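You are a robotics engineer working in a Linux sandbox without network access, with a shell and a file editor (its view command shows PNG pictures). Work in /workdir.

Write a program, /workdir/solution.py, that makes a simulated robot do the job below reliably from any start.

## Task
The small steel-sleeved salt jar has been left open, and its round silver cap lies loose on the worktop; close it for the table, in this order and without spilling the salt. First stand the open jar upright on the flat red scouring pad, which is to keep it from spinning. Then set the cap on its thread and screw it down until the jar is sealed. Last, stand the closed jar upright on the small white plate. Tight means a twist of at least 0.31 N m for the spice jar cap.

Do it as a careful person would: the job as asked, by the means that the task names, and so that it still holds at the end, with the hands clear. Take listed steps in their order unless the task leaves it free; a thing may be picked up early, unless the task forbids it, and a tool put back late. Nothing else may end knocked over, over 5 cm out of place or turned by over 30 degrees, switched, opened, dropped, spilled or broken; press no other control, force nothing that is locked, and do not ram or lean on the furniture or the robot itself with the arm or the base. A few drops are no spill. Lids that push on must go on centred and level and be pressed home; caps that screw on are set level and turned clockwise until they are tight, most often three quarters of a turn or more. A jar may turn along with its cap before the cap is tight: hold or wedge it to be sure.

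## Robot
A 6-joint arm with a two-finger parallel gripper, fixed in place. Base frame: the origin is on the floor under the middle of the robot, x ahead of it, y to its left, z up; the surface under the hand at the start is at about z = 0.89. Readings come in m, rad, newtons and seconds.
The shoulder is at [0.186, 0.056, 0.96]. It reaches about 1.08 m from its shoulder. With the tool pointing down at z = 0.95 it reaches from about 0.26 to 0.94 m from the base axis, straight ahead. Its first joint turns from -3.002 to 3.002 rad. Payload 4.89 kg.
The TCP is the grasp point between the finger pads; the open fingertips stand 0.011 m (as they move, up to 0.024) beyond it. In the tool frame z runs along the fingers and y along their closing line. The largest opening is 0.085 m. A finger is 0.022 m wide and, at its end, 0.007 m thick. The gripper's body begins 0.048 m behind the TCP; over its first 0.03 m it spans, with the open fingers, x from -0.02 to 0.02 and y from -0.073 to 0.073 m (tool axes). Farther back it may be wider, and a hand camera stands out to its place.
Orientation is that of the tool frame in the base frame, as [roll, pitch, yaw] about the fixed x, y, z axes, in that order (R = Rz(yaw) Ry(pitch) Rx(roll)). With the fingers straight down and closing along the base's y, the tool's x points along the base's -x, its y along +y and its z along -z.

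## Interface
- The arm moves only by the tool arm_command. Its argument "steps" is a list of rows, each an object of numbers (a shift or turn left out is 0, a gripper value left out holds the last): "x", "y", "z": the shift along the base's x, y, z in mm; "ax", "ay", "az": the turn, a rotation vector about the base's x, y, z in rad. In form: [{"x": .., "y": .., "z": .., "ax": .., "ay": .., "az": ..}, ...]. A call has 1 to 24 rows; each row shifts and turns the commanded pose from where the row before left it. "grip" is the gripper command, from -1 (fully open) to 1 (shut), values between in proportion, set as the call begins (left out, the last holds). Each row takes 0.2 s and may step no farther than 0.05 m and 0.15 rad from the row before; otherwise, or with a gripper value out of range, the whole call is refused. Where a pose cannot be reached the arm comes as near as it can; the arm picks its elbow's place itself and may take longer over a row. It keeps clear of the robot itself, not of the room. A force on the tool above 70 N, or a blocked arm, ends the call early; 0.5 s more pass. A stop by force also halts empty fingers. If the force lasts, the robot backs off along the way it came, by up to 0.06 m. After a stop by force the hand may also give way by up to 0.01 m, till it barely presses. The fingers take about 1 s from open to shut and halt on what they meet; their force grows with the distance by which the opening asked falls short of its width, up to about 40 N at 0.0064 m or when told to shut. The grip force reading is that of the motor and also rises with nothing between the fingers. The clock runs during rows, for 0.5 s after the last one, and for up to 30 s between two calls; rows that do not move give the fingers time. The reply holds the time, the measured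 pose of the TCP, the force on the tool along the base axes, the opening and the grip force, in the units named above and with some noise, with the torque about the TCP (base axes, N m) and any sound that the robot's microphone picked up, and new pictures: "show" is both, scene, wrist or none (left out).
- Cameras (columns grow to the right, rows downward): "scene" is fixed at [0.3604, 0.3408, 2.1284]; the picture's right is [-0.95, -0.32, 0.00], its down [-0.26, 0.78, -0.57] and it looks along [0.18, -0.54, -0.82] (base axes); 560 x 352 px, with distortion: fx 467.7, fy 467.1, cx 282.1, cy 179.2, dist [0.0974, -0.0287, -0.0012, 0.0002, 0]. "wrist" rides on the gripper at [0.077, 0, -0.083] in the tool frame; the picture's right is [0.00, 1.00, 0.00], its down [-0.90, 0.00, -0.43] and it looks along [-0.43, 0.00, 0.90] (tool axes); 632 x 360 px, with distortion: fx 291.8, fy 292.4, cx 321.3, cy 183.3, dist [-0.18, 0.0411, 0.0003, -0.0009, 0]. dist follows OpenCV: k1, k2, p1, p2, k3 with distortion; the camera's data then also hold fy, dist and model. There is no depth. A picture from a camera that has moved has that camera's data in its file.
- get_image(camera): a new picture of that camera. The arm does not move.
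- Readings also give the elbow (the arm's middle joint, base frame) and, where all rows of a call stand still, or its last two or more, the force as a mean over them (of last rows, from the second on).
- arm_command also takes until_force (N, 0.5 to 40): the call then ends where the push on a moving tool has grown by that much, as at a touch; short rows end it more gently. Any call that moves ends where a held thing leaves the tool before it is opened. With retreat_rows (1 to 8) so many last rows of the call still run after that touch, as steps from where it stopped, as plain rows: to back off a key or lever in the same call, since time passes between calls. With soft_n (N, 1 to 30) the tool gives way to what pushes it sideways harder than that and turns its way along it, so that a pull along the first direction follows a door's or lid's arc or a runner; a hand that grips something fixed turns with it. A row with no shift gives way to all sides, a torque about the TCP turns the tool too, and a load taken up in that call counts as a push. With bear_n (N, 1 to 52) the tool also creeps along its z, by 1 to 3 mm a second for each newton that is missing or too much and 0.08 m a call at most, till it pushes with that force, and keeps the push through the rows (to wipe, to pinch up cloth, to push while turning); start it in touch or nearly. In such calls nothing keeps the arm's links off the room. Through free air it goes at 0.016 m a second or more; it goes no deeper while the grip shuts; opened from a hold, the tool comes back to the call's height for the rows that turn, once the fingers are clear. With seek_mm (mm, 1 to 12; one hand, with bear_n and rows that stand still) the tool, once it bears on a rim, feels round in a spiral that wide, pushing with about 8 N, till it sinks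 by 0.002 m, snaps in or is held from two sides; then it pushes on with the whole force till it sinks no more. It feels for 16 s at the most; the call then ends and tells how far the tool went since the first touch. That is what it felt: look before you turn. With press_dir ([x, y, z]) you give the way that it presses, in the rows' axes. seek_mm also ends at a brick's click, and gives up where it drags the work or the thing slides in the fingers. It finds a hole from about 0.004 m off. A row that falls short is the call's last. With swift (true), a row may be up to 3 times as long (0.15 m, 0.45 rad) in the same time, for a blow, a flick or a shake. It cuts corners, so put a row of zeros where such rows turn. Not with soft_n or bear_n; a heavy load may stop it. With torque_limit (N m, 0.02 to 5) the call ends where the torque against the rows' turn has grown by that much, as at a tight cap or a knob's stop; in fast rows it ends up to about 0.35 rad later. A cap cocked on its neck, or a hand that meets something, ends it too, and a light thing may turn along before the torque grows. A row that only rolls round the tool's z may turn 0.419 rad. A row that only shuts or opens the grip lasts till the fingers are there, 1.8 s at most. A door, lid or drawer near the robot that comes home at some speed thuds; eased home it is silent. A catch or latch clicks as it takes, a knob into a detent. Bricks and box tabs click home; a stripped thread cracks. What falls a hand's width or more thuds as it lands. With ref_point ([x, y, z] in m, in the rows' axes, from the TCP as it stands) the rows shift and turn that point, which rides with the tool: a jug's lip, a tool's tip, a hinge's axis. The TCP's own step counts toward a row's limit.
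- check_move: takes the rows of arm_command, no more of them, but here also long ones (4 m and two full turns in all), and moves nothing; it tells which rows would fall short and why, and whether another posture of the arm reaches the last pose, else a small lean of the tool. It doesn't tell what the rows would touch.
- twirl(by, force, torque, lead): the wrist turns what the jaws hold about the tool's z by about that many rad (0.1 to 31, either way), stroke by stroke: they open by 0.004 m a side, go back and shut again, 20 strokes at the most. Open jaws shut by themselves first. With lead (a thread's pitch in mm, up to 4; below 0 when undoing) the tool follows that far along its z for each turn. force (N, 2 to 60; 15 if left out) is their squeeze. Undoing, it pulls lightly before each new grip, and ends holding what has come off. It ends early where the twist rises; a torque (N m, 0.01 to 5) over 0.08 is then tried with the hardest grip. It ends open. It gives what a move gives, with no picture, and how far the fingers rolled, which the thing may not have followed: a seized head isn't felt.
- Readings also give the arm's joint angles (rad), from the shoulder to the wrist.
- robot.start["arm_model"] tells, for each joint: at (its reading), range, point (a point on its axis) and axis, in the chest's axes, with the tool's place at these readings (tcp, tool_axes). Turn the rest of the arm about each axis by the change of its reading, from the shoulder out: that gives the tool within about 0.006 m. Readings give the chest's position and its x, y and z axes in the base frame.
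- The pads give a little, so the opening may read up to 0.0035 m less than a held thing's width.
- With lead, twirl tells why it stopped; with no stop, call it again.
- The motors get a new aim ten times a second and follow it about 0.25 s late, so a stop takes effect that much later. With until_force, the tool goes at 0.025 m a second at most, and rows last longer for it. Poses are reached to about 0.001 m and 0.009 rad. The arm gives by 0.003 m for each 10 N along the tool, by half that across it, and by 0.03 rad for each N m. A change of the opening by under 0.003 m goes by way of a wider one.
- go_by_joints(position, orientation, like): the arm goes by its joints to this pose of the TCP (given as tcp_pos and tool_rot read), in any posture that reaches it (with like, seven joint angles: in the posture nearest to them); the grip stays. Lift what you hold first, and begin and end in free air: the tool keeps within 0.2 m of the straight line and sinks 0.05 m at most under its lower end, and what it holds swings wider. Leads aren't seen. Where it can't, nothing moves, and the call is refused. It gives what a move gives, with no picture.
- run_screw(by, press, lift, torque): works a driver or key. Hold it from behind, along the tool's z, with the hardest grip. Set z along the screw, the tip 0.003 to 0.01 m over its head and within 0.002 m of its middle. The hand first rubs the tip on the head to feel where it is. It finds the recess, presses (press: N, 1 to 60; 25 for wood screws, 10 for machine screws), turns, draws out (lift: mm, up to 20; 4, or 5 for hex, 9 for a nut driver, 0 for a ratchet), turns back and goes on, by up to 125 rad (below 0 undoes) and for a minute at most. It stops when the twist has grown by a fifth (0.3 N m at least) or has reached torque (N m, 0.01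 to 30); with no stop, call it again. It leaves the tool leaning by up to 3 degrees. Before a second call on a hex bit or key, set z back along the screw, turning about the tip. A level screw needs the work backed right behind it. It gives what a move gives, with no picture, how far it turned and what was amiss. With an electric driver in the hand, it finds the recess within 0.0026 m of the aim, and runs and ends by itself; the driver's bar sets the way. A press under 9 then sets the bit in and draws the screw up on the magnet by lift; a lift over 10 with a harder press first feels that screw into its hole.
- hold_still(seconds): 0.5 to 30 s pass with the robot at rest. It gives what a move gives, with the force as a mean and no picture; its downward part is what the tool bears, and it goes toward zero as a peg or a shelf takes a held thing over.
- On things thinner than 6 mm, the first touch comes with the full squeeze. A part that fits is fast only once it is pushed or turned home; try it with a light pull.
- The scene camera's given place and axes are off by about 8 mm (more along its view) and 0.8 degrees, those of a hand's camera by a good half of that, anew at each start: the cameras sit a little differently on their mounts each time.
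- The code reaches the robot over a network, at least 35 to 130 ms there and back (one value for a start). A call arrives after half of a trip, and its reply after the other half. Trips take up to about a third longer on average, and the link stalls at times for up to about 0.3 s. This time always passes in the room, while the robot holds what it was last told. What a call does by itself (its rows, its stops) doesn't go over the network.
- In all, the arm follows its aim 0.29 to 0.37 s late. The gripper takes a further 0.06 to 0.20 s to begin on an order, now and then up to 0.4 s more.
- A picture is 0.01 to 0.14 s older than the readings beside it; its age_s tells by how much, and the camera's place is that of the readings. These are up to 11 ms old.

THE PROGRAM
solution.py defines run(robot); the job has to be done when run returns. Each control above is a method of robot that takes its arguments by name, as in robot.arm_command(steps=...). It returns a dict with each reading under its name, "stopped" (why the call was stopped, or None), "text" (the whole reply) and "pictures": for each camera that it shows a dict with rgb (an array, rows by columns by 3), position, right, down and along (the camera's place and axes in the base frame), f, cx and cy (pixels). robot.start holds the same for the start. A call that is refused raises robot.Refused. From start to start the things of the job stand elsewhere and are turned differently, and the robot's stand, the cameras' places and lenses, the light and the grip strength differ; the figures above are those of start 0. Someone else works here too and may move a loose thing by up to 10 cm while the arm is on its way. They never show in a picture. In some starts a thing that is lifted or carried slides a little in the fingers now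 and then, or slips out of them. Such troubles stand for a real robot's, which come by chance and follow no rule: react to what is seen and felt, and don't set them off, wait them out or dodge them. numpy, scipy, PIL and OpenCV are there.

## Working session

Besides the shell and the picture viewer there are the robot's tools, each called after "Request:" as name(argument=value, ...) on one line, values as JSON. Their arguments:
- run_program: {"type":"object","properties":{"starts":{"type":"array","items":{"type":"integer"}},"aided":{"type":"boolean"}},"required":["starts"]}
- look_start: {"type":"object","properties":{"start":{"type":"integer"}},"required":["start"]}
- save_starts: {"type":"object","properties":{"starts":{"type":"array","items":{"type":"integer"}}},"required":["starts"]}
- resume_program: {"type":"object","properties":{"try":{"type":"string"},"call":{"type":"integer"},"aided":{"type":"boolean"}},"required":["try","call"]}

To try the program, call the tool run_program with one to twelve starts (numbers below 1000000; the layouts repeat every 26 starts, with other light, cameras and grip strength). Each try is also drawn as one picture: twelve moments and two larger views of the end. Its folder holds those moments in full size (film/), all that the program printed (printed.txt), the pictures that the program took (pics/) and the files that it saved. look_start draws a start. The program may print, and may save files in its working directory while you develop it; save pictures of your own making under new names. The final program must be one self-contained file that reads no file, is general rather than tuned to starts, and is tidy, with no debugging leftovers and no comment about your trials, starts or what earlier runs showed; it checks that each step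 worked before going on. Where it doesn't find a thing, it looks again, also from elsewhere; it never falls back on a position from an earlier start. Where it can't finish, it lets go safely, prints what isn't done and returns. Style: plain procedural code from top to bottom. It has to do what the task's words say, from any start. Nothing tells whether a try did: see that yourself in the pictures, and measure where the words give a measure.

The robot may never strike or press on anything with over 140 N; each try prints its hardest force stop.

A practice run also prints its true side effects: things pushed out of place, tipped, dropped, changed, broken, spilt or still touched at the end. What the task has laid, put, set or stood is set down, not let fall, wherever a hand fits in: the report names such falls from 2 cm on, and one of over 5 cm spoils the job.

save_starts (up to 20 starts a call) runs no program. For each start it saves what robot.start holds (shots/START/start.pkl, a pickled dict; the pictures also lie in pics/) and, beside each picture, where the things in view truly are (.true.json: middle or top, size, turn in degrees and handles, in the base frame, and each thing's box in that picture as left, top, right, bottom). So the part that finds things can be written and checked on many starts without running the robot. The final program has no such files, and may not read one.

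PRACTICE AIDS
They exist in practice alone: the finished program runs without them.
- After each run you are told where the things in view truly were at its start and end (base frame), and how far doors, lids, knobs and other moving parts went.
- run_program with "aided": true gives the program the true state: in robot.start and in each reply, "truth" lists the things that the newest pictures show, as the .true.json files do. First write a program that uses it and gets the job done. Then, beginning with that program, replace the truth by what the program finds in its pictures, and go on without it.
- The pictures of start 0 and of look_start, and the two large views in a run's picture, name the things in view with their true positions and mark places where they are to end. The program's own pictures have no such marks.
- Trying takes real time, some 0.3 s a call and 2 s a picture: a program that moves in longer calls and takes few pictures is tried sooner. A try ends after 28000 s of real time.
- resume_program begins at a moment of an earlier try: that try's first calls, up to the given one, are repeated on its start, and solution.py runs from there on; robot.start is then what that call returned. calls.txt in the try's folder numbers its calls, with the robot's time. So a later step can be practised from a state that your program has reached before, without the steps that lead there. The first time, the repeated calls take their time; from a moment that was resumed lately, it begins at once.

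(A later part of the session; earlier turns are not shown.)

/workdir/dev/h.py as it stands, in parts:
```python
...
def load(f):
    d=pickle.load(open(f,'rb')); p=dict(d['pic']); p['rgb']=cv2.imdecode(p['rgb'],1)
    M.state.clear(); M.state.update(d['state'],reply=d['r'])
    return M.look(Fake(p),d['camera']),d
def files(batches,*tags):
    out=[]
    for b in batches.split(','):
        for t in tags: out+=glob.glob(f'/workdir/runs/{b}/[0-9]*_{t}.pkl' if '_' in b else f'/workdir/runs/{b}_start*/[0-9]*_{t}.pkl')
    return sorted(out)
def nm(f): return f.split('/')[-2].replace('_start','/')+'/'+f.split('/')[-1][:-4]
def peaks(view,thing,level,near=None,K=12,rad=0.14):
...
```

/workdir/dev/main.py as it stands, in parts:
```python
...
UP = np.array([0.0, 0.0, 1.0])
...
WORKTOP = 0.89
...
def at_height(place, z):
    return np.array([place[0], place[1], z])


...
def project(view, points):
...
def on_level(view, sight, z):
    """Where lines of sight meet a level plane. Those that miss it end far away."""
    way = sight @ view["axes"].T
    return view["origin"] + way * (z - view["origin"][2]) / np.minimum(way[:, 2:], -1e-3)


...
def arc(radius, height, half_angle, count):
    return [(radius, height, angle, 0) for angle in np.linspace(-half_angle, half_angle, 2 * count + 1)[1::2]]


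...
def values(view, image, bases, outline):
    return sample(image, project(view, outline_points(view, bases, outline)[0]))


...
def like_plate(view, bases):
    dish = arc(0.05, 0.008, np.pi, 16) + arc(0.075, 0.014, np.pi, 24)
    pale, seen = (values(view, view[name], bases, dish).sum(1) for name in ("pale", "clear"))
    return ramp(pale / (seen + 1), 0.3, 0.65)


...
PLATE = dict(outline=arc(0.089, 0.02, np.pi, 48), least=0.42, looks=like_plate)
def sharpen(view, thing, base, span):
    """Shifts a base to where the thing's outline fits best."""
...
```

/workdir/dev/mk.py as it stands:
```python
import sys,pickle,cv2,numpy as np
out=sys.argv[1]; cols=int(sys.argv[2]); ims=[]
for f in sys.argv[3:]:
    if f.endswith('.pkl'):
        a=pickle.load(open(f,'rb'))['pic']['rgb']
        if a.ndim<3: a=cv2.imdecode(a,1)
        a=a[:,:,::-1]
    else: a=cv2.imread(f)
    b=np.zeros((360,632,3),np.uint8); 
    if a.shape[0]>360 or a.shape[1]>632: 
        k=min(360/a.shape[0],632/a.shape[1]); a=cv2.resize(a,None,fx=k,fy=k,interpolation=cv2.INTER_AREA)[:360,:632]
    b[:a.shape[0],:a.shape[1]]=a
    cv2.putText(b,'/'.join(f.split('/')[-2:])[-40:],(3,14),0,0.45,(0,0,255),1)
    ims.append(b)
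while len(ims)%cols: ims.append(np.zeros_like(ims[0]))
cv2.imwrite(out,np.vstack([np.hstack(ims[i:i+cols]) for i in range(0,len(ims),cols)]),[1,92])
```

Request:
run_program(starts=[114,122,200,334,210,327,269,349,283,336,292,375], aided=true)

```text
start 114: the program ran to its end; ended at 196 s after 123 calls; force stops 0; side effects: none; picture: runs/046_start114/film.png
truly, at the start (base frame, m): rock salt jar middle [0.937, -0.096, 0.938], turned 133.0 degrees; scouring pad middle [0.724, -0.427, 0.895], turned -17.0 degrees; side plate middle [0.481, -0.491, 0.9], turned 21.0 degrees
truly, at the end (base frame, m): rock salt jar middle [0.486, -0.487, 0.944], turned 78.0 degrees; scouring pad middle [0.725, -0.428, 0.895], turned -18.0 degrees; side plate middle [0.481, -0.491, 0.9], turned 21.0 degrees; spice jar cap middle [0.486, -0.487, 1.0], turned -20.0 degrees
truly, parts that move: sesame mill head turns from 0 (shut) to 360 (open) degrees: -0 at the start, -0 to -0 on the way, -0 at the end; pepper mill head turns from 0 (shut) to 360 (open) degrees: 0 at the start, 0 to 0 on the way, 0 at the end; strip light switch turns from -5 (shut) to 5 (open) degrees: 5 at the start, 5 to 5 on the way, 5 at the end; small tongs arm turns from 0 (shut) to 3 (open) degrees: -0 at the start, -0 to -0 on the way, -0 at the end
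The jar is closed and stands on the plate.

start 122: the program ran to its end; ended at 208 s after 134 calls; force stops 0; side effects: none; picture: runs/046_start122/film.png
truly, at the start (base frame, m): rock salt jar middle [0.915, -0.141, 0.938], turned -178.0 degrees; scouring pad middle [0.463, -0.358, 0.895], turned -138.0 degrees; side plate middle [0.587, -0.576, 0.9], turned 170.0 degrees; mug middle [0.68, 0.02, 0.937], turned 110.0 degrees; cereal bowl middle [0.69, 0.22, 0.921], turned -90.0 degrees; kitchen scale tare button middle [0.654, 0.355, 0.909], slid to -0.0 (shut 0.0, open 0.002); tumbler middle [0.8, 0.13, 0.936], turned -90.0 degrees; spice jar cap middle [0.59, -0.18, 0.897], turned -90.0 degrees; cutlery drawer middle [0.601, 0.177, 0.75], slid to 0.0 (shut 0.0, open 0.42)
truly, at the end (base frame, m): rock salt jar middle [0.586, -0.576, 0.944], turned 143.0 degrees; scouring pad middle [0.463, -0.36, 0.895], turned -138.0 degrees; side plate middle [0.587, -0.576, 0.9], turned 170.0 degrees; spice jar cap middle [0.586, -0.576, 1.0], turned 39.0 degrees
truly, parts that move: kitchen scale tare button slides from 0 (shut) to 2 (open) mm: -0 at the start, -0 to -0 on the way, -0 at the end; cutlery drawer slides from 0 (shut) to 420 (open) mm: 0 at the start, 0 to 0 on the way, 0 at the end; pepper mill head turns from 0 (shut) to 360 (open) degrees: 0 at the start, 0 to 0 on the way, 0 at the end; sesame mill head turns from 0 (shut) to 360 (open) degrees: -0 at the start, -0 to -0 on the way, -0 at the end; small tongs arm turns from 0 (shut) to 3 (open) degrees: -0 at the start, -0 to -0 on the way, -0 at the end
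The jar is closed and stands on the plate.

start 200: the program ran to its end; ended at 202 s after 130 calls; force stops 0; side effects: none; picture: runs/046_start200/film.png
truly, at the start (base frame, m): rock salt jar middle [0.915, -0.141, 0.938], turned -178.0 degrees; scouring pad middle [0.463, -0.358, 0.895], turned -138.0 degrees; side plate middle [0.587, -0.576, 0.9], turned 170.0 degrees; spice jar cap middle [0.59, -0.18, 0.897], turned -90.0 degrees; ladle middle [0.843, -0.164, 1.326], turned -38.0 degrees; serving spoon middle [0.846, -0.201, 1.323], turned -38.0 degrees; mug middle [0.68, 0.02, 0.937], turned 110.0 degrees; narrow turner middle [0.844, -0.249, 1.327], turned -38.0 degrees; wide turner middle [0.846, -0.294, 1.32], turned -38.0 degrees; wooden spatula middle [0.845, -0.345, 1.285], turned -38.0 degrees
truly, at the end (base frame, m): rock salt jar middle [0.586, -0.575, 0.944], turned 132.0 degrees; scouring pad middle [0.464, -0.359, 0.895], turned -138.0 degrees; side plate middle [0.587, -0.576, 0.9], turned 170.0 degrees; spice jar cap middle [0.586, -0.575, 1.0], turned 42.0 degrees
truly, parts that move: kitchen scale tare button slides from 0 (shut) to 2 (open) mm: -0 at the start, -0 to -0 on the way, -0 at the end; pepper mill head turns from 0 (shut) to 360 (open) degrees: 0 at the start, 0 to 0 on the way, 0 at the end; sesame mill head turns from 0 (shut) to 360 (open) degrees: -0 at the start, -0 to -0 on the way, -0 at the end
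The jar is closed and stands on the plate.

start 334: the program ran to its end; ended at 198 s after 125 calls; force stops 0; side effects: none; picture: runs/046_start334/film.png
truly, at the start (base frame, m): rock salt jar middle [0.966, -0.097, 0.938], turned 95.0 degrees; scouring pad middle [0.538, -0.333, 0.895], turned 11.0 degrees; side plate middle [0.462, -0.516, 0.9], turned 83.0 degrees
truly, at the end (base frame, m): rock salt jar middle [0.462, -0.516, 0.944], turned 59.0 degrees; scouring pad middle [0.54, -0.334, 0.895], turned 11.0 degrees; side plate middle [0.462, -0.516, 0.9], turned 83.0 degrees; spice jar cap middle [0.462, -0.516, 1.0], turned 19.0 degrees
truly, parts that move: sesame mill head turns from 0 (shut) to 360 (open) degrees: -0 at the start, -0 to -0 on the way, -0 at the end; pepper mill head turns from 0 (shut) to 360 (open) degrees: 0 at the start, 0 to 0 on the way, 0 at the end
The jar is closed and stands on the plate.

start 210: the program ran to its end; ended at 212 s after 131 calls; force stops 0; side effects: none; picture: runs/046_start210/film.png
truly, at the start (base frame, m): rock salt jar middle [0.948, -0.014, 0.938], turned 104.0 degrees; scouring pad middle [0.461, -0.149, 0.895], turned -67.0 degrees; side plate middle [0.673, -0.383, 0.9], turned -122.0 degrees
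truly, at the end (base frame, m): rock salt jar middle [0.675, -0.382, 0.944], turned 45.0 degrees; scouring pad middle [0.461, -0.151, 0.895], turned -67.0 degrees; side plate middle [0.673, -0.383, 0.9], turned -122.0 degrees; spice jar cap middle [0.675, -0.382, 1.0], turned -77.0 degrees; wooden spatula middle [0.845, -0.245, 1.285], turned -38.0 degrees; wide turner middle [0.846, -0.194, 1.32], turned -38.0 degrees; mug middle [0.68, 0.12, 0.937], turned 110.0 degrees; palm scrubber middle [0.836, -0.282, 1.36], turned -150.0 degrees; narrow turner middle [0.844, -0.149, 1.327], turned -38.0 degrees
truly, parts that move: pepper mill head turns from 0 (shut) to 360 (open) degrees: 0 at the start, 0 to 0 on the way, 0 at the end; sesame mill head turns from 0 (shut) to 360 (open) degrees: -0 at the start, -0 to -0 on the way, -0 at the end; strip light switch turns from -5 (shut) to 5 (open) degrees: 5 at the start, 5 to 5 on the way, 5 at the end; cutlery drawer slides from 0 (shut) to 420 (open) mm: 0 at the start, 0 to 0 on the way, 0 at the end
The jar is closed and stands on the plate.

start 327: the program ran to its end; ended at 186 s after 126 calls; force stops 0; side effects: none; picture: runs/046_start327/film.png
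truly, at the start (base frame, m): rock salt jar middle [0.956, -0.061, 0.938], turned -68.0 degrees; scouring pad middle [0.752, -0.184, 0.895], turned -52.0 degrees; side plate middle [0.528, -0.589, 0.9], turned 34.0 degrees; cereal bowl middle [0.69, 0.27, 0.921], turned -90.0 degrees; mug middle [0.68, 0.07, 0.937], turned 110.0 degrees; kitchen scale tare button middle [0.654, 0.405, 0.909], slid to -0.0 (shut 0.0, open 0.002)
truly, at the end (base frame, m): rock salt jar middle [0.53, -0.587, 0.944], turned -122.0 degrees; scouring pad middle [0.753, -0.186, 0.895], turned -52.0 degrees; side plate middle [0.528, -0.589, 0.9], turned 34.0 degrees; spice jar cap middle [0.53, -0.587, 1.0], turned 68.0 degrees
truly, parts that move: kitchen scale tare button slides from 0 (shut) to 2 (open) mm: -0 at the start, -0 to -0 on the way, -0 at the end; pepper mill head turns from 0 (shut) to 360 (open) degrees: 0 at the start, 0 to 0 on the way, 0 at the end; sesame mill head turns from 0 (shut) to 360 (open) degrees: -0 at the start, -0 to -0 on the way, -0 at the end; cutlery drawer slides from 0 (shut) to 420 (open) mm: 0 at the start, 0 to 0 on the way, 0 at the end; strip light switch turns from -5 (shut) to 5 (open) degrees: 5 at the start, 5 to 5 on the way, 5 at the end
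The jar is closed and stands on the plate.

start 269: the program ran to its end; ended at 296 s after 188 calls; force stops 0; side effects: none; picture: runs/046_start269/film.png
truly, at the start (base frame, m): rock salt jar middle [1.019, -0.105, 0.938], turned 143.0 degrees; scouring pad middle [0.423, -0.173, 0.895], turned 47.0 degrees; side plate middle [0.69, -0.538, 0.9], turned -139.0 degrees; ladle middle [0.843, -0.114, 1.326], turned -38.0 degrees; spice jar cap middle [0.59, -0.13, 0.897], turned -90.0 degrees; serving spoon middle [0.846, -0.151, 1.323], turned -38.0 degrees; mug middle [0.68, 0.07, 0.937], turned 110.0 degrees; narrow turner middle [0.844, -0.199, 1.327], turned -38.0 degrees; wide turner middle [0.846, -0.244, 1.32], turned -38.0 degrees
truly, at the end (base frame, m): rock salt jar middle [0.686, -0.539, 0.944], turned 138.0 degrees; scouring pad middle [0.425, -0.176, 0.895], turned 47.0 degrees; side plate middle [0.69, -0.538, 0.9], turned -139.0 degrees; spice jar cap middle [0.686, -0.539, 1.0], turned -23.0 degrees; wooden spatula middle [0.845, -0.295, 1.285], turned -38.0 degrees; rubber glove middle [0.84, -0.549, 1.285], its own corners [[0.772, -0.511, 1.217], [0.775, -0.53, 1.226], [0.899, -0.584, 1.149], [0.875, -0.557, 1.449]], 15% lying open; cotton glove middle [0.835, -0.434, 1.342], its own corners [[0.781, -0.384, 1.339], [0.797, -0.415, 1.267], [0.872, -0.476, 1.265], [0.861, -0.447, 1.436]], 22% lying open; palm scrubber middle [0.836, -0.332, 1.36], turned -150.0 degrees; wide turner middle [0.846, -0.244, 1.32], turned -38.0 degrees; rubber glove middle [0.862, -0.536, 1.285], its own corners [[0.796, -0.494, 1.217], [0.827, -0.529, 1.448], [0.926, -0.561, 1.149], [0.905, -0.543, 1.234]], 16% lying open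; cotton glove middle [0.867, -0.43, 1.342], its own corners [[0.83, -0.388, 1.265], [0.841, -0.417, 1.436], [0.921, -0.48, 1.339], [0.905, -0.449, 1.267]], 23% lying open
truly, parts that move: pepper mill head turns from 0 (shut) to 360 (open) degrees: 0 at the start, 0 to 0 on the way, 0 at the end; sesame mill head turns from 0 (shut) to 360 (open) degrees: -0 at the start, -0 to -0 on the way, -0 at the end; small tongs arm turns from 0 (shut) to 3 (open) degrees: -0 at the start, -0 to -0 on the way, -0 at the end
The jar is closed and stands on the plate.

start 349: the program ran to its end; ended at 203 s after 135 calls; force stops 0; side effects: none; picture: runs/046_start349/film.png
truly, at the start (base frame, m): rock salt jar middle [1.011, -0.009, 0.938], turned -22.0 degrees; scouring pad middle [0.743, -0.123, 0.895], turned -12.0 degrees; side plate middle [0.677, -0.573, 0.9], turned 106.0 degrees
truly, at the end (base frame, m): rock salt jar middle [0.676, -0.572, 0.944], turned -63.0 degrees; scouring pad middle [0.746, -0.124, 0.895], turned -13.0 degrees; side plate middle [0.677, -0.573, 0.9], turned 106.0 degrees; spice jar cap middle [0.676, -0.572, 1.0], turned 77.0 degrees; rubber glove middle [0.84, -0.5, 1.285], its own corners [[0.772, -0.461, 1.217], [0.775, -0.48, 1.226], [0.899, -0.534, 1.149], [0.875, -0.508, 1.449]], 15% lying open; rubber glove middle [0.862, -0.487, 1.285], its own corners [[0.796, -0.444, 1.217], [0.827, -0.479, 1.448], [0.926, -0.512, 1.149], [0.905, -0.494, 1.234]], 16% lying open; cotton glove middle [0.835, -0.384, 1.342], its own corners [[0.781, -0.334, 1.339], [0.797, -0.365, 1.267], [0.872, -0.426, 1.265], [0.861, -0.397, 1.436]], 22% lying open; wooden spatula middle [0.845, -0.245, 1.285],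 turned -38.0 degrees; palm scrubber middle [0.836, -0.282, 1.36], turned -150.0 degrees
truly, parts that move: pepper mill head turns from 0 (shut) to 360 (open) degrees: 0 at the start, 0 to 0 on the way, 0 at the end; sesame mill head turns from 0 (shut) to 360 (open) degrees: -0 at the start, -0 to -0 on the way, -0 at the end; kitchen scale tare button slides from 0 (shut) to 2 (open) mm: -0 at the start, -0 to -0 on the way, -0 at the end; small tongs arm turns from 0 (shut) to 3 (open) degrees: -0 at the start, -0 to -0 on the way, -0 at the end
The jar is closed and stands on the plate.

start 283: the program ran to its end; ended at 195 s after 128 calls; force stops 0; side effects: none; picture: runs/046_start283/film.png
truly, at the start (base frame, m): rock salt jar middle [0.869, -0.097, 0.938], turned -123.0 degrees; scouring pad middle [0.442, -0.304, 0.895], turned 14.0 degrees; side plate middle [0.382, -0.561, 0.9], turned -21.0 degrees; wide turner middle [0.796, -0.244, 1.32], turned -38.0 degrees; wooden spatula middle [0.795, -0.295, 1.285], turned -38.0 degrees; narrow turner middle [0.794, -0.199, 1.327], turned -38.0 degrees; palm scrubber middle [0.786, -0.332, 1.36], turned -150.0 degrees; serving spoon middle [0.796, -0.151, 1.323], turned -38.0 degrees; ladle middle [0.793, -0.114, 1.326], turned -38.0 degrees; palm scrubber middle [0.804, -0.363, 1.352], turned -150.0 degrees; cotton glove middle [0.785, -0.434, 1.342], its own corners [[0.731, -0.384, 1.339], [0.747, -0.415, 1.267], [0.822, -0.476, 1.265], [0.811, -0.447, 1.436]], 22% lying open; spice jar cap middle [0.54, -0.13, 0.897], turned -90.0 degrees; cotton glove middle [0.817, -0.43, 1.342], its own corners [[0.78, -0.388, 1.265], [0.791, -0.417, 1.436], [0.871, -0.48, 1.339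], [0.855, -0.449, 1.267]], 23% lying open; rubber glove middle [0.79, -0.55, 1.285], its own corners [[0.722, -0.511, 1.217], [0.725, -0.53, 1.226], [0.849, -0.584, 1.149], [0.825, -0.558, 1.449]], 15% lying open; rubber glove middle [0.812, -0.537, 1.285], its own corners [[0.746, -0.494, 1.217], [0.777, -0.529, 1.448], [0.876, -0.562, 1.149], [0.855, -0.544, 1.234]], 16% lying open
truly, at the end (base frame, m): rock salt jar middle [0.382, -0.56, 0.944], turned 159.0 degrees; scouring pad middle [0.442, -0.307, 0.895], turned 13.0 degrees; side plate middle [0.382, -0.561, 0.9], turned -21.0 degrees; spice jar cap middle [0.382, -0.56, 1.0], turned 13.0 degrees
truly, parts that move: pepper mill head turns from 0 (shut) to 360 (open) degrees: 0 at the start, 0 to 0 on the way, 0 at the end; sesame mill head turns from 0 (shut) to 360 (open) degrees: -0 at the start, -0 to -0 on the way, -0 at the end
The jar is closed and stands on the plate.

start 336: the program ran to its end; ended at 213 s after 132 calls; force stops 0; side effects: none; picture: runs/046_start336/film.png
truly, at the start (base frame, m): rock salt jar middle [0.876, -0.108, 0.938], turned 155.0 degrees; scouring pad middle [0.382, -0.406, 0.895], turned 55.0 degrees; side plate middle [0.609, -0.536, 0.9], turned 158.0 degrees; serving spoon middle [0.796, -0.201, 1.323], turned -38.0 degrees; narrow turner middle [0.794, -0.249, 1.327], turned -38.0 degrees; ladle middle [0.793, -0.164, 1.326], turned -38.0 degrees; spice jar cap middle [0.54, -0.18, 0.897], turned -90.0 degrees; wide turner middle [0.796, -0.294, 1.32], turned -38.0 degrees; wooden spatula middle [0.795, -0.345, 1.285], turned -38.0 degrees; palm scrubber middle [0.786, -0.382, 1.36], turned -150.0 degrees; palm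 scrubber middle [0.804, -0.413, 1.352], turned -150.0 degrees; mug middle [0.63, 0.02, 0.937], turned 110.0 degrees
truly, at the end (base frame, m): rock salt jar middle [0.607, -0.536, 0.944], turned 119.0 degrees; scouring pad middle [0.383, -0.409, 0.895], turned 55.0 degrees; side plate middle [0.609, -0.536, 0.9], turned 158.0 degrees; spice jar cap middle [0.607, -0.536, 1.0], turned 61.0 degrees; wooden spatula middle [0.795, -0.345, 1.285], turned -38.0 degrees; wide turner middle [0.796, -0.294, 1.32], turned -38.0 degrees; palm scrubber middle [0.786, -0.382, 1.36], turned -150.0 degrees; narrow turner middle [0.794, -0.249, 1.327], turned -38.0 degrees; palm scrubber middle [0.804, -0.413, 1.352], turned -150.0 degrees; cotton glove middle [0.785, -0.484, 1.342], its own corners [[0.731, -0.434, 1.339], [0.747, -0.465, 1.267], [0.822, -0.526, 1.265], [0.811, -0.497, 1.436]], 22% lying open
truly, parts that move: cutlery drawer slides from 0 (shut) to 420 (open) mm: 0 at the start, 0 to 0 on the way, 0 at the end; strip light switch turns from -5 (shut) to 5 (open) degrees: 5 at the start, 5 to 5 on the way, 5 at the end; kitchen scale tare button slides from 0 (shut) to 2 (open) mm: -0 at the start, -0 to -0 on the way, -0 at the end; pepper mill head turns from 0 (shut) to 360 (open) degrees: 0 at the start, 0 to 0 on the way, 0 at the end; sesame mill head turns from 0 (shut) to 360 (open) degrees: -0 at the start, -0 to -0 on the way, -0 at the end; small tongs arm turns from 0 (shut) to 3 (open) degrees: -0 at the start, -0 to -0 on the way, -0 at the end
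The jar is closed and stands on the plate.

start 292: the program ran to its end; ended at 210 s after 135 calls; force stops 0; side effects: none; picture: runs/046_start292/film.png
truly, at the start (base frame, m): rock salt jar middle [0.936, -0.148, 0.938], turned -80.0 degrees; scouring pad middle [0.456, -0.321, 0.895], turned -8.0 degrees; side plate middle [0.515, -0.575, 0.9], turned 107.0 degrees; mug middle [0.68, 0.02, 0.937], turned 110.0 degrees; cereal bowl middle [0.69, 0.22, 0.921], turned -90.0 degrees; tumbler middle [0.8, 0.13, 0.936], turned -90.0 degrees; kitchen scale tare button middle [0.654, 0.355, 0.909], slid to -0.0 (shut 0.0, open 0.002); spice jar cap middle [0.59, -0.18, 0.897], turned -90.0 degrees; ladle middle [0.843, -0.164, 1.326], turned -38.0 degrees; sesame pinch pot middle [0.86, 0.01, 0.913], turned -90.0 degrees
truly, at the end (base frame, m): rock salt jar middle [0.516, -0.575, 0.944], turned -120.0 degrees; scouring pad middle [0.455, -0.324, 0.895], turned -9.0 degrees; side plate middle [0.515, -0.575, 0.9], turned 107.0 degrees; spice jar cap middle [0.516, -0.575, 1.0], turned 43.0 degrees
truly, parts that move: kitchen scale tare button slides from 0 (shut) to 2 (open) mm: -0 at the start, -0 to -0 on the way, -0 at the end; cutlery drawer slides from 0 (shut) to 420 (open) mm: 0 at the start, 0 to 0 on the way, 0 at the end; pepper mill head turns from 0 (shut) to 360 (open) degrees: 0 at the start, 0 to 0 on the way, 0 at the end; sesame mill head turns from 0 (shut) to 360 (open) degrees: -0 at the start, -0 to -0 on the way, -0 at the end
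The jar is closed and stands on the plate.

start 375: the program ran to its end; ended at 190 s after 127 calls; force stops 0; side effects: none; picture: runs/046_start375/film.png
truly, at the start (base frame, m): rock salt jar middle [1.011, -0.009, 0.938], turned -22.0 degrees; scouring pad middle [0.743, -0.123, 0.895], turned -12.0 degrees; side plate middle [0.677, -0.573, 0.9], turned 106.0 degrees
truly, at the end (base frame, m): rock salt jar middle [0.677, -0.573, 0.944], turned -53.0 degrees; scouring pad middle [0.745, -0.123, 0.895], turned -12.0 degrees; side plate middle [0.677, -0.573, 0.9], turned 106.0 degrees; spice jar cap middle [0.677, -0.573, 1.0], turned 86.0 degrees; rubber glove middle [0.84, -0.5, 1.285], its own corners [[0.772, -0.461, 1.217], [0.775, -0.48, 1.226], [0.899, -0.534, 1.149], [0.875, -0.508, 1.449]], 15% lying open; rubber glove middle [0.862, -0.487, 1.285], its own corners [[0.796, -0.444, 1.217], [0.827, -0.479, 1.448], [0.926, -0.512, 1.149], [0.905, -0.494, 1.234]], 16% lying open; cotton glove middle [0.835, -0.384, 1.342], its own corners [[0.781, -0.334, 1.339], [0.797, -0.365, 1.267], [0.872, -0.426, 1.265], [0.861, -0.397, 1.436]], 22% lying open; wooden spatula middle [0.845, -0.245, 1.285], turned -38.0 degrees; palm scrubber middle [0.854, -0.313, 1.352], turned -150.0 degrees; palm scrubber middle [0.836, -0.282, 1.36], turned -150.0 degrees
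truly, parts that move: pepper mill head turns from 0 (shut) to 360 (open) degrees: 0 at the start, 0 to 0 on the way, 0 at the end; sesame mill head turns from 0 (shut) to 360 (open) degrees: -0 at the start, -0 to -0 on the way, -0 at the end; cutlery drawer slides from 0 (shut) to 420 (open) mm: 0 at the start, 0 to 0 on the way, 0 at the end; small tongs arm turns from 0 (shut) to 3 (open) degrees: -0 at the start, -0 to -0 on the way, -0 at the end
The jar is closed and stands on the plate.
```

```bash
cd /workdir; python3 dev/sum.py 036 v
```

```text
(no output)
```

```bash
cd /workdir; cp dev/main.py dev/main_v5.py; python3 dev/sum.py 046 v
```

```text
046_start114 t=195.8 pics=43 ang=258.0 Gj Gc TQ19 TQ3 Gj
     CAP 49,55,58,66,59,74 | JAR 71,68,65,56,61,77,72,74,72,73,67 | _heldJAR 70,55,60,66,65,65,67,84,67,69,64,64,58 | MOUTH 83 | _heldCAP 59 | PLATE 44,63,31,x31,31,38,56
046_start122 t=207.8 pics=50 ang=260.0 Gj Gc TQ17 TQ3 Gj
     CAP 53,x62,x55,60,61,x61,x0,53,65,65,66,74 | JAR 63,66,69,64,66,68,68,74,72,69,57 | _heldJAR 66,64,64,65,58,66,52,44,62,63,51,57,73,57 | MOUTH 82 | _heldCAP 60 | PLATE 74,35,27,x27,31,x22,34
046_start200 t=201.7 pics=46 ang=260.0 Gj slid14@17 Gc TQ17 TQ3 Gj
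     CAP x62,54,57,61,65,65,80 | JAR 60,66,74,60,63,78,69,76,71,58,62 | _heldJAR 60,56,47,54,53,51,50,51,56,56,63,63,64,58,62 | MOUTH 86 | _heldCAP 60 | PLATE 74,58,29,x29,46,29,50
046_start210 t=211.8 pics=44 ang=259.0 Gj Gc TQ18 TQ3 Gj
     CAP 62,60,50,66,64,78 | JAR 64,72,67,53,57,74,73,75,67,66,69 | _heldJAR 49,49,59,56,56,60,53,70,58,57,53,68,62,67 | MOUTH 82 | _heldCAP 71 | PLATE 85,65,44,56,47,55
046_start269 t=296.1 pics=62 ang=260.0 Gj Gc [122.8 bring_cap.m stopped in row 6: the held thing left the tool; the commande] Gc TQ17 TQ3 Gj touch@45 slid21@46 slid38@47 Gj
     CAP 52,59,53,63,69,55,60,73,75 | JAR 73,75,74,70,72,65,68,68,74,70,79,x61,67,70,77,62 | _heldJAR 70,77,77,61,60,61,52,54,55,59,50,55,55,52,43,49,71,57,60,69,69,64 | MOUTH 77 | _heldCAP 70 | PLATE 54,58,57,43,57,48,54
046_start283 t=194.6 pics=45 ang=261.0 Gj slid6@23 Gc TQ17 TQ2 Gj
     CAP x60,54,52,52,59,65,80 | JAR 60,63,66,53,69,70,70,74,69,62,63 | _heldJAR 72,66,73,66,63,67,76,81,70,60,64,65,58,65 | MOUTH 84 | _heldCAP 68 | PLATE 84,58,53,64,54,54
046_start292 t=209.9 pics=44 ang=262.0 Gj Gc TQ17 TQ3 Gj
     CAP 51,71,64,66,72,78 | JAR 63,72,69,62,62,75,76,77,65,69,72 | _heldJAR 71,57,67,74,70,61,55,67,63,70,63,68,64,63 | MOUTH 86 | _heldCAP 63 | PLATE 80,70,40,49,36,59
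046_start327 t=185.8 pics=44 ang=259.0 Gj Gc TQ19 TQ3 Gj
     CAP 55,59,59,69,71,76 | JAR 66,71,71,54,62,79,79,87,78,79,65 | _heldJAR 64,55,56,53,63,63,53,55,64,54,69,58,65,59 | MOUTH 80 | _heldCAP 44 | PLATE 72,61,72,66,47,60
046_start334 t=198.1 pics=43 ang=260.0 Gj Gc TQ17 TQ3 Gj
     CAP 55,64,60,64,75,79 | JAR 70,72,68,56,66,82,80,83,69,66,71 | _heldJAR 70,67,62,73,66,72,70,70,71,76,68,65,68 | MOUTH 84 | _heldCAP 65 | PLATE 59,65,54,55,42,59
046_start336 t=213.2 pics=46 ang=260.0 Gj Gc TQ17 TQ3 Gj
     CAP x59,50,55,59,64,63,80 | JAR 57,69,66,54,65,70,75,78,72,76,68 | _heldJAR 55,48,61,62,59,61,67,71,69,69,71,73,75,76,71 | MOUTH 81 | _heldCAP 68 | PLATE 83,59,38,61,43,51
046_start349 t=202.8 pics=49 ang=257.0 Gj Gc TQ16 TQ3 Gj
     CAP 53,60,60,65,75,79 | JAR 77,85,81,75,74,82,80,86,75,68,68 | _heldJAR 81,55,62,64,67,73,66,66,75,69,69,71,72,69 | MOUTH 80 | _heldCAP 66 | PLATE x45,x37,x37,45,x35,76,73,81,78,55,64
046_start375 t=189.7 pics=44 ang=260.0 Gj Gc TQ17 TQ3 Gj
     CAP 50,62,61,69,76,77 | JAR 81,79,79,70,67,79,73,80,75,68,57 | _heldJAR 63,50,54,60,51,58,63,69,68,67,74,78,76,72 | MOUTH 85 | _heldCAP 57 | PLATE 73,76,81,75,48,64
```

```bash
cd /workdir; grep -B2 -A0 "find PLATE" runs/046_start349/log.txt | cut -c1-110 | head -24; ls runs/046_start349/*.pkl | sed -n 30,38p; python3 dev/mk.py /tmp/a.jpg 3 $(ls runs/046_start349/*.pkl | sed -n 31,36p); python3 - <<'E'
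import json,glob
for t in json.load(open('/workdir/shots/327/pics/000_wrist.true.json')):
    if 'bowl' in t['name'] or 'scale' in t['name'] or 'mug' in t['name']: print(t)
import numpy as np
# did anything move before it was gripped?
for d in sorted(glob.glob('/workdir/runs/0[234][1-6]_start*')):
    try: L=open(d+'/log.txt').read().split('\n')
    except: continue
    T={};held=set()
    for l in L:
        p=l.split()
        if len(p)>2 and p[1] in('take_jar.g','take_cap.g') and float(l.split(' g ')[1].split()[0])>10: held.add(p[1][5:8])
        if p and p[0]=='T' and p[1] not in held:
            v=np.array([float(x) for x in p[2:4]])
            if p[1] in T and np.linalg.norm(v-T[p[1]])>0.012: print(d[-12:],p[1],T[p[1]],v)
            T[p[1]]=v
E
```

```text
    T cap 0.720 -0.129 1.003 104.0 0
  pic 29 clues scene
     find PLATE None fit 0.45
134.2 look_towards.m n6 | 0.5805 0.0013 1.1208 | -0.002 1.531 | F 0.1 0.3 0.4 Tz 0.03 w 0.0669 g 0.0 q7 -0.26 
  pic 30 look_towards wrist
     find PLATE None fit 0.37
137.3 look_towards.m n8 | 0.5156 -0.2499 1.1193 | -0.497 1.529 | F -0.2 0.1 0.9 Tz 0.0 w 0.0669 g 0.1 q7 -0.27
  pic 31 look_towards wrist
     find PLATE None fit 0.37
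141.7 look_towards.m n14 | 0.5171 0.2497 1.1222 | 0.501 1.528 | F -0.5 -0.2 -0.6 Tz 0.0 w 0.0669 g 0.1 q7 -0.2
  pic 32 look_towards wrist
     find PLATE 0.7118 0.3348 0.8900 fit 0.45
144.1 look_towards.m n5 | 0.5220 0.2377 1.1187 | 0.472 1.114 | F -0.1 0.7 -0.4 Tz 0.04 w 0.0669 g 0.0 q7 -0.29
  pic 33 look_towards wrist
     find PLATE None fit 0.35
147.3 look_towards.m n11 | 0.5638 -0.1292 1.1189 | -0.251 1.524 | F -0.7 0.8 -1.1 Tz 0.01 w 0.0669 g 0.0 q7 -0
  pic 34 look_towards wrist
     find PLATE 0.6773 -0.5741 0.8900 fit 0.76
150.4 look_towards.m n8 | 0.4416 -0.3541 1.1209 | -0.753 1.016 | F 0.2 0.8 -0.1 Tz 0.0 w 0.0669 g 0.0 q7 -0.29
  pic 35 look_towards wrist
     find PLATE 0.6778 -0.5748 0.8900 fit 0.73
--
  pic 45 carry wrist
     find_held JAR 0.0074 0.0000 -0.0639 fit 0.71
runs/046_start349/30_look_towards.pkl
runs/046_start349/31_look_towards.pkl
runs/046_start349/32_look_towards.pkl
runs/046_start349/33_look_towards.pkl
runs/046_start349/34_look_towards.pkl
runs/046_start349/35_look_towards.pkl
runs/046_start349/36_sight_jar.pkl
runs/046_start349/37_take_jar.pkl
runs/046_start349/38_take_jar.pklTraceback (most recent call last):
  File "<stdin>", line 3, in <module>
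TypeError: string indices must be integers, not 'str'
```

View /tmp/a.jpg

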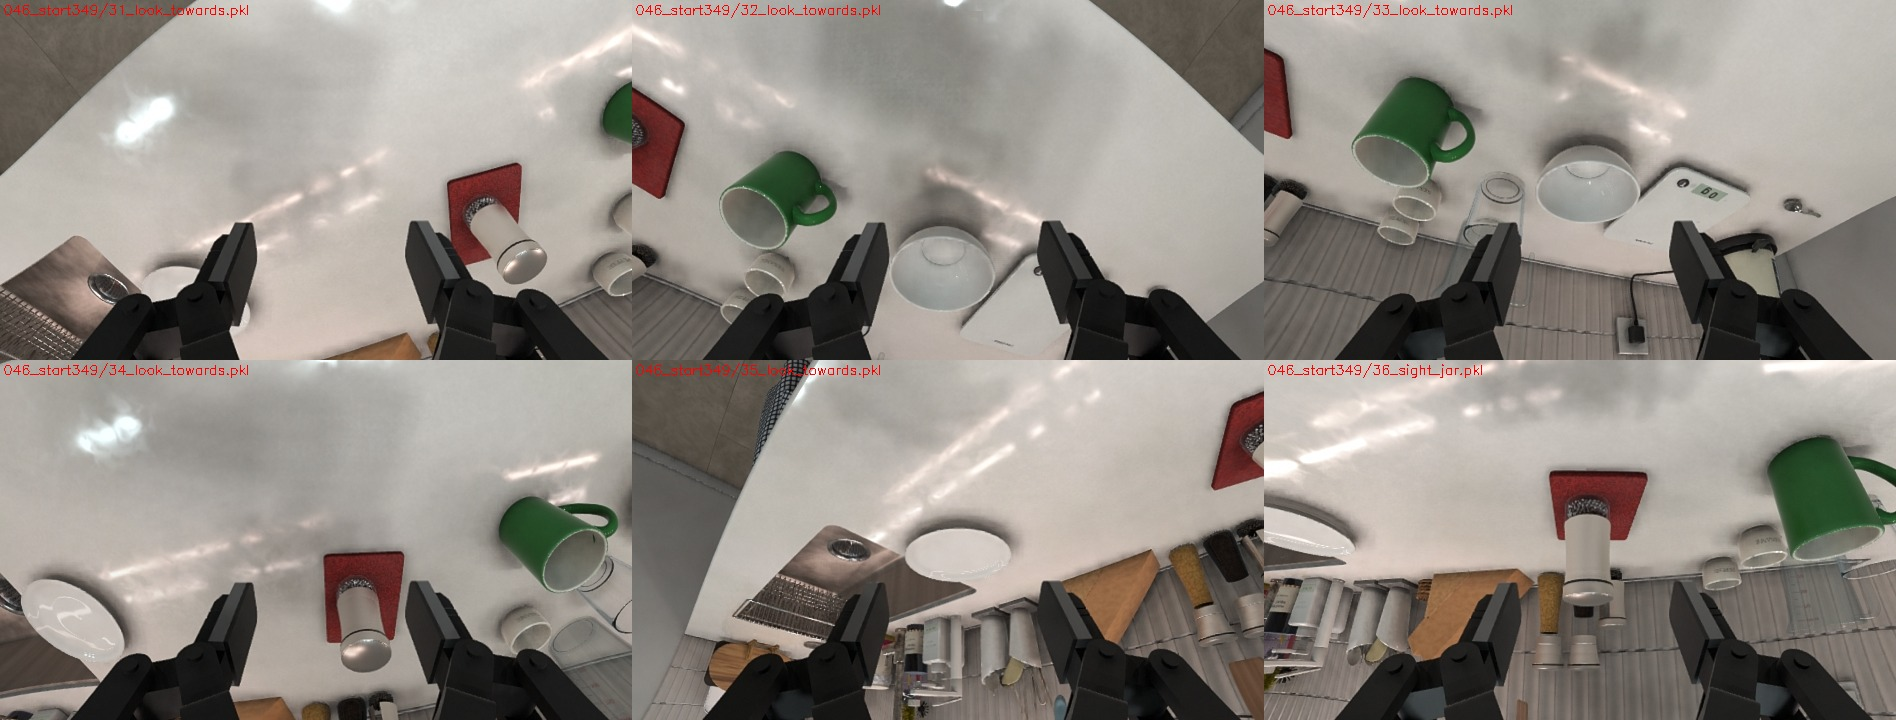

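```bash
cd /workdir/dev; cat > bowl.py <<'E'
from gain import *
import json
from main import *
B={}
for f in glob.glob('/workdir/shots/*/pics/000_*.true.json'):
    j=json.load(open(f)); j=j if isinstance(j,list) else [v for v in j.values() if isinstance(v,list)][0]
    for t in j:
        if isinstance(t,dict) and t.get('name')=='cereal bowl': B[int(f.split('/')[3])%26]=t
print(len(B),B[15])
BOWL=dict(outline=arc(B[15]['size'][0]/2-0.001,B[15]['size'][2],np.pi,48))
def rival(v,base):
    rim=on_level(v,((base+0.02*UP-v['origin'])@v['axes'])[None],WORKTOP+B[15]['size'][2])[0]
    return sharpen(v,BOWL,at_height(rim,WORKTOP),0.02)[1]
R={'bowl':[],'plate':[]}
for f in files('021,034,046','look_towards','clues'):
    s=int(f.split('/')[-2].split('start')[1])%26; v,d=load(f)
    for k,t in (('bowl',B.get(s)),('plate',d['T'].get('plate'))):
        if t is None: continue
        t=at_height(t['centre'],0.89); px=project(v,t[None]+0.03*UP)[0]
        if not(40<px[0]<v['grey'].shape[1]-40 and 30<px[1]<330): continue
        P=peaks(v,PLATE,0.89,t,K=3,rad=0.12 if k=='bowl' else 0.04)
        if not P: continue
        b,fit=max(P,key=lambda p:p[1]*like_plate(v,p[0][None])[0]); sc=fit*like_plate(v,b[None])[0]
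        if sc>0.3: R[k].append((round(float(sc),2),round(float(fit),2),round(float(rival(v,b)),2),d['camera'][0],nm(f)[:10]))
print(len(R['bowl']),sorted(R['bowl'])[::-1][:25])
print('bowl least margins',sorted(R['bowl'],key=lambda r:r[2]-r[1])[:12])
print(len(R['plate']),sorted(R['plate'],key=lambda r:r[1]-r[2])[:15])
E
time python3 bowl.py; python3 - <<'E'
import glob,numpy as np
for d in sorted(glob.glob('/workdir/runs/0[234][1-6]_start*')):
    try: L=open(d+'/log.txt').read().split('\n')
    except: continue
    T={};held=set()
    for l in L:
        p=l.split()
        if len(p)>2 and p[1] in('take_jar.g','take_cap.g') and float(l.split(' g ')[1].split()[0])>10: held.add(p[1][5:8])
        if p and p[0]=='T' and p[1] not in held:
            v=np.array([float(x) for x in p[2:4]])
            if p[1] in T and np.linalg.norm(v-T[p[1]])>0.012 and d[14:17] in('021','026','034','046'): print(d[-12:],p[1],T[p[1]],v)
            T[p[1]]=v
E
```

```text
24 {'name': 'cereal bowl', 'centre': [0.69, 0.27, 0.921], 'size': [0.13, 0.128, 0.062], 'yaw': -90.0, 'tilt': 0, 'foot_top_z': [0.89, 0.952]}
81 [(0.48, 0.48, 0.69, 'w', '046/114/11'), (0.47, 0.47, 0.73, 'w', '046/375/11'), (0.47, 0.47, 0.73, 'w', '046/349/11'), (0.47, 0.47, 0.72, 'w', '046/210/11'), (0.47, 0.47, 0.71, 'w', '034/46/11_'), (0.46, 0.46, 0.75, 'w', '021/28/11_'), (0.46, 0.46, 0.72, 'w', '034/54/11_'), (0.46, 0.46, 0.71, 'w', '046/283/12'), (0.46, 0.46, 0.71, 'w', '034/50/12_'), (0.45, 0.45, 0.75, 'w', '034/53/12_'), (0.45, 0.45, 0.72, 'w', '046/349/32'), (0.44, 0.44, 0.73, 'w', '021/32/33_'), (0.44, 0.44, 0.66, 'w', '046/200/09'), (0.43, 0.43, 0.78, 'w', '034/49/12_'), (0.43, 0.43, 0.75, 'w', '034/44/09_'), (0.43, 0.43, 0.72, 'w', '034/48/09_'), (0.42, 0.42, 0.76, 'w', '021/36/11_'), (0.41, 0.41, 0.72, 'w',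 '021/32/34_'), (0.41, 0.41, 0.71, 'w', '034/51/11_'), (0.41, 0.41, 0.71, 'w', '034/45/11_'), (0.41, 0.41, 0.66, 'w', '021/27/11_'), (0.41, 0.41, 0.65, 'w', '046/334/11'), (0.41, 0.41, 0.62, 'w', '021/31/11_'), (0.4, 0.4, 0.67, 'w', '021/33/31_'), (0.4, 0.4, 0.56, 's', '021/36/02_')]
bowl least margins [(0.3, 0.3, 0.26, 's', '046/327/29'), (0.3, 0.3, 0.27, 's', '046/336/34'), (0.3, 0.3, 0.31, 's', '021/34/08_'), (0.33, 0.33, 0.38, 's', '021/31/31_'), (0.33, 0.35, 0.4, 's', '046/122/08'), (0.32, 0.32, 0.38, 's', '046/283/02'), (0.33, 0.33, 0.4, 's', '034/49/08_'), (0.36, 0.36, 0.47, 's', '021/30/02_'), (0.32, 0.32, 0.43, 's', '034/48/33_'), (0.31, 0.31, 0.43, 's', '021/34/02_'), (0.32, 0.32, 0.44, 's', '034/48/08_'), (0.38, 0.38, 0.51, 's', '021/30/29_')]
290 [(0.32, 0.32, 0.32, 'w', '046/122/03'), (0.45, 0.45, 0.44, 'w', '021/29/27_'), (0.36, 0.36, 0.35, 'w', '034/55/09_'), (0.43, 0.43, 0.42, 'w', '046/114/03'), (0.31, 0.31, 0.3, 'w', '046/122/12'), (0.43, 0.43, 0.41, 'w', '034/55/27_'), (0.49, 0.49, 0.46, 'w', '034/50/27_'), (0.31, 0.31, 0.28, 'w', '046/122/13'), (0.38, 0.38, 0.35, 'w', '021/29/09_'), (0.51, 0.51, 0.48, 'w', '046/210/09'), (0.37, 0.37, 0.33, 'w', '021/33/23_'), (0.36, 0.36, 0.31, 's', '021/39/02_'), (0.39, 0.39, 0.34, 'w', '034/46/41_'), (0.44, 0.44, 0.39, 's', '046/114/32'), (0.35, 0.35, 0.3, 'w', '046/122/39')]
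real	0m57.964s
user	0m54.415s
sys	0m2.711s
```

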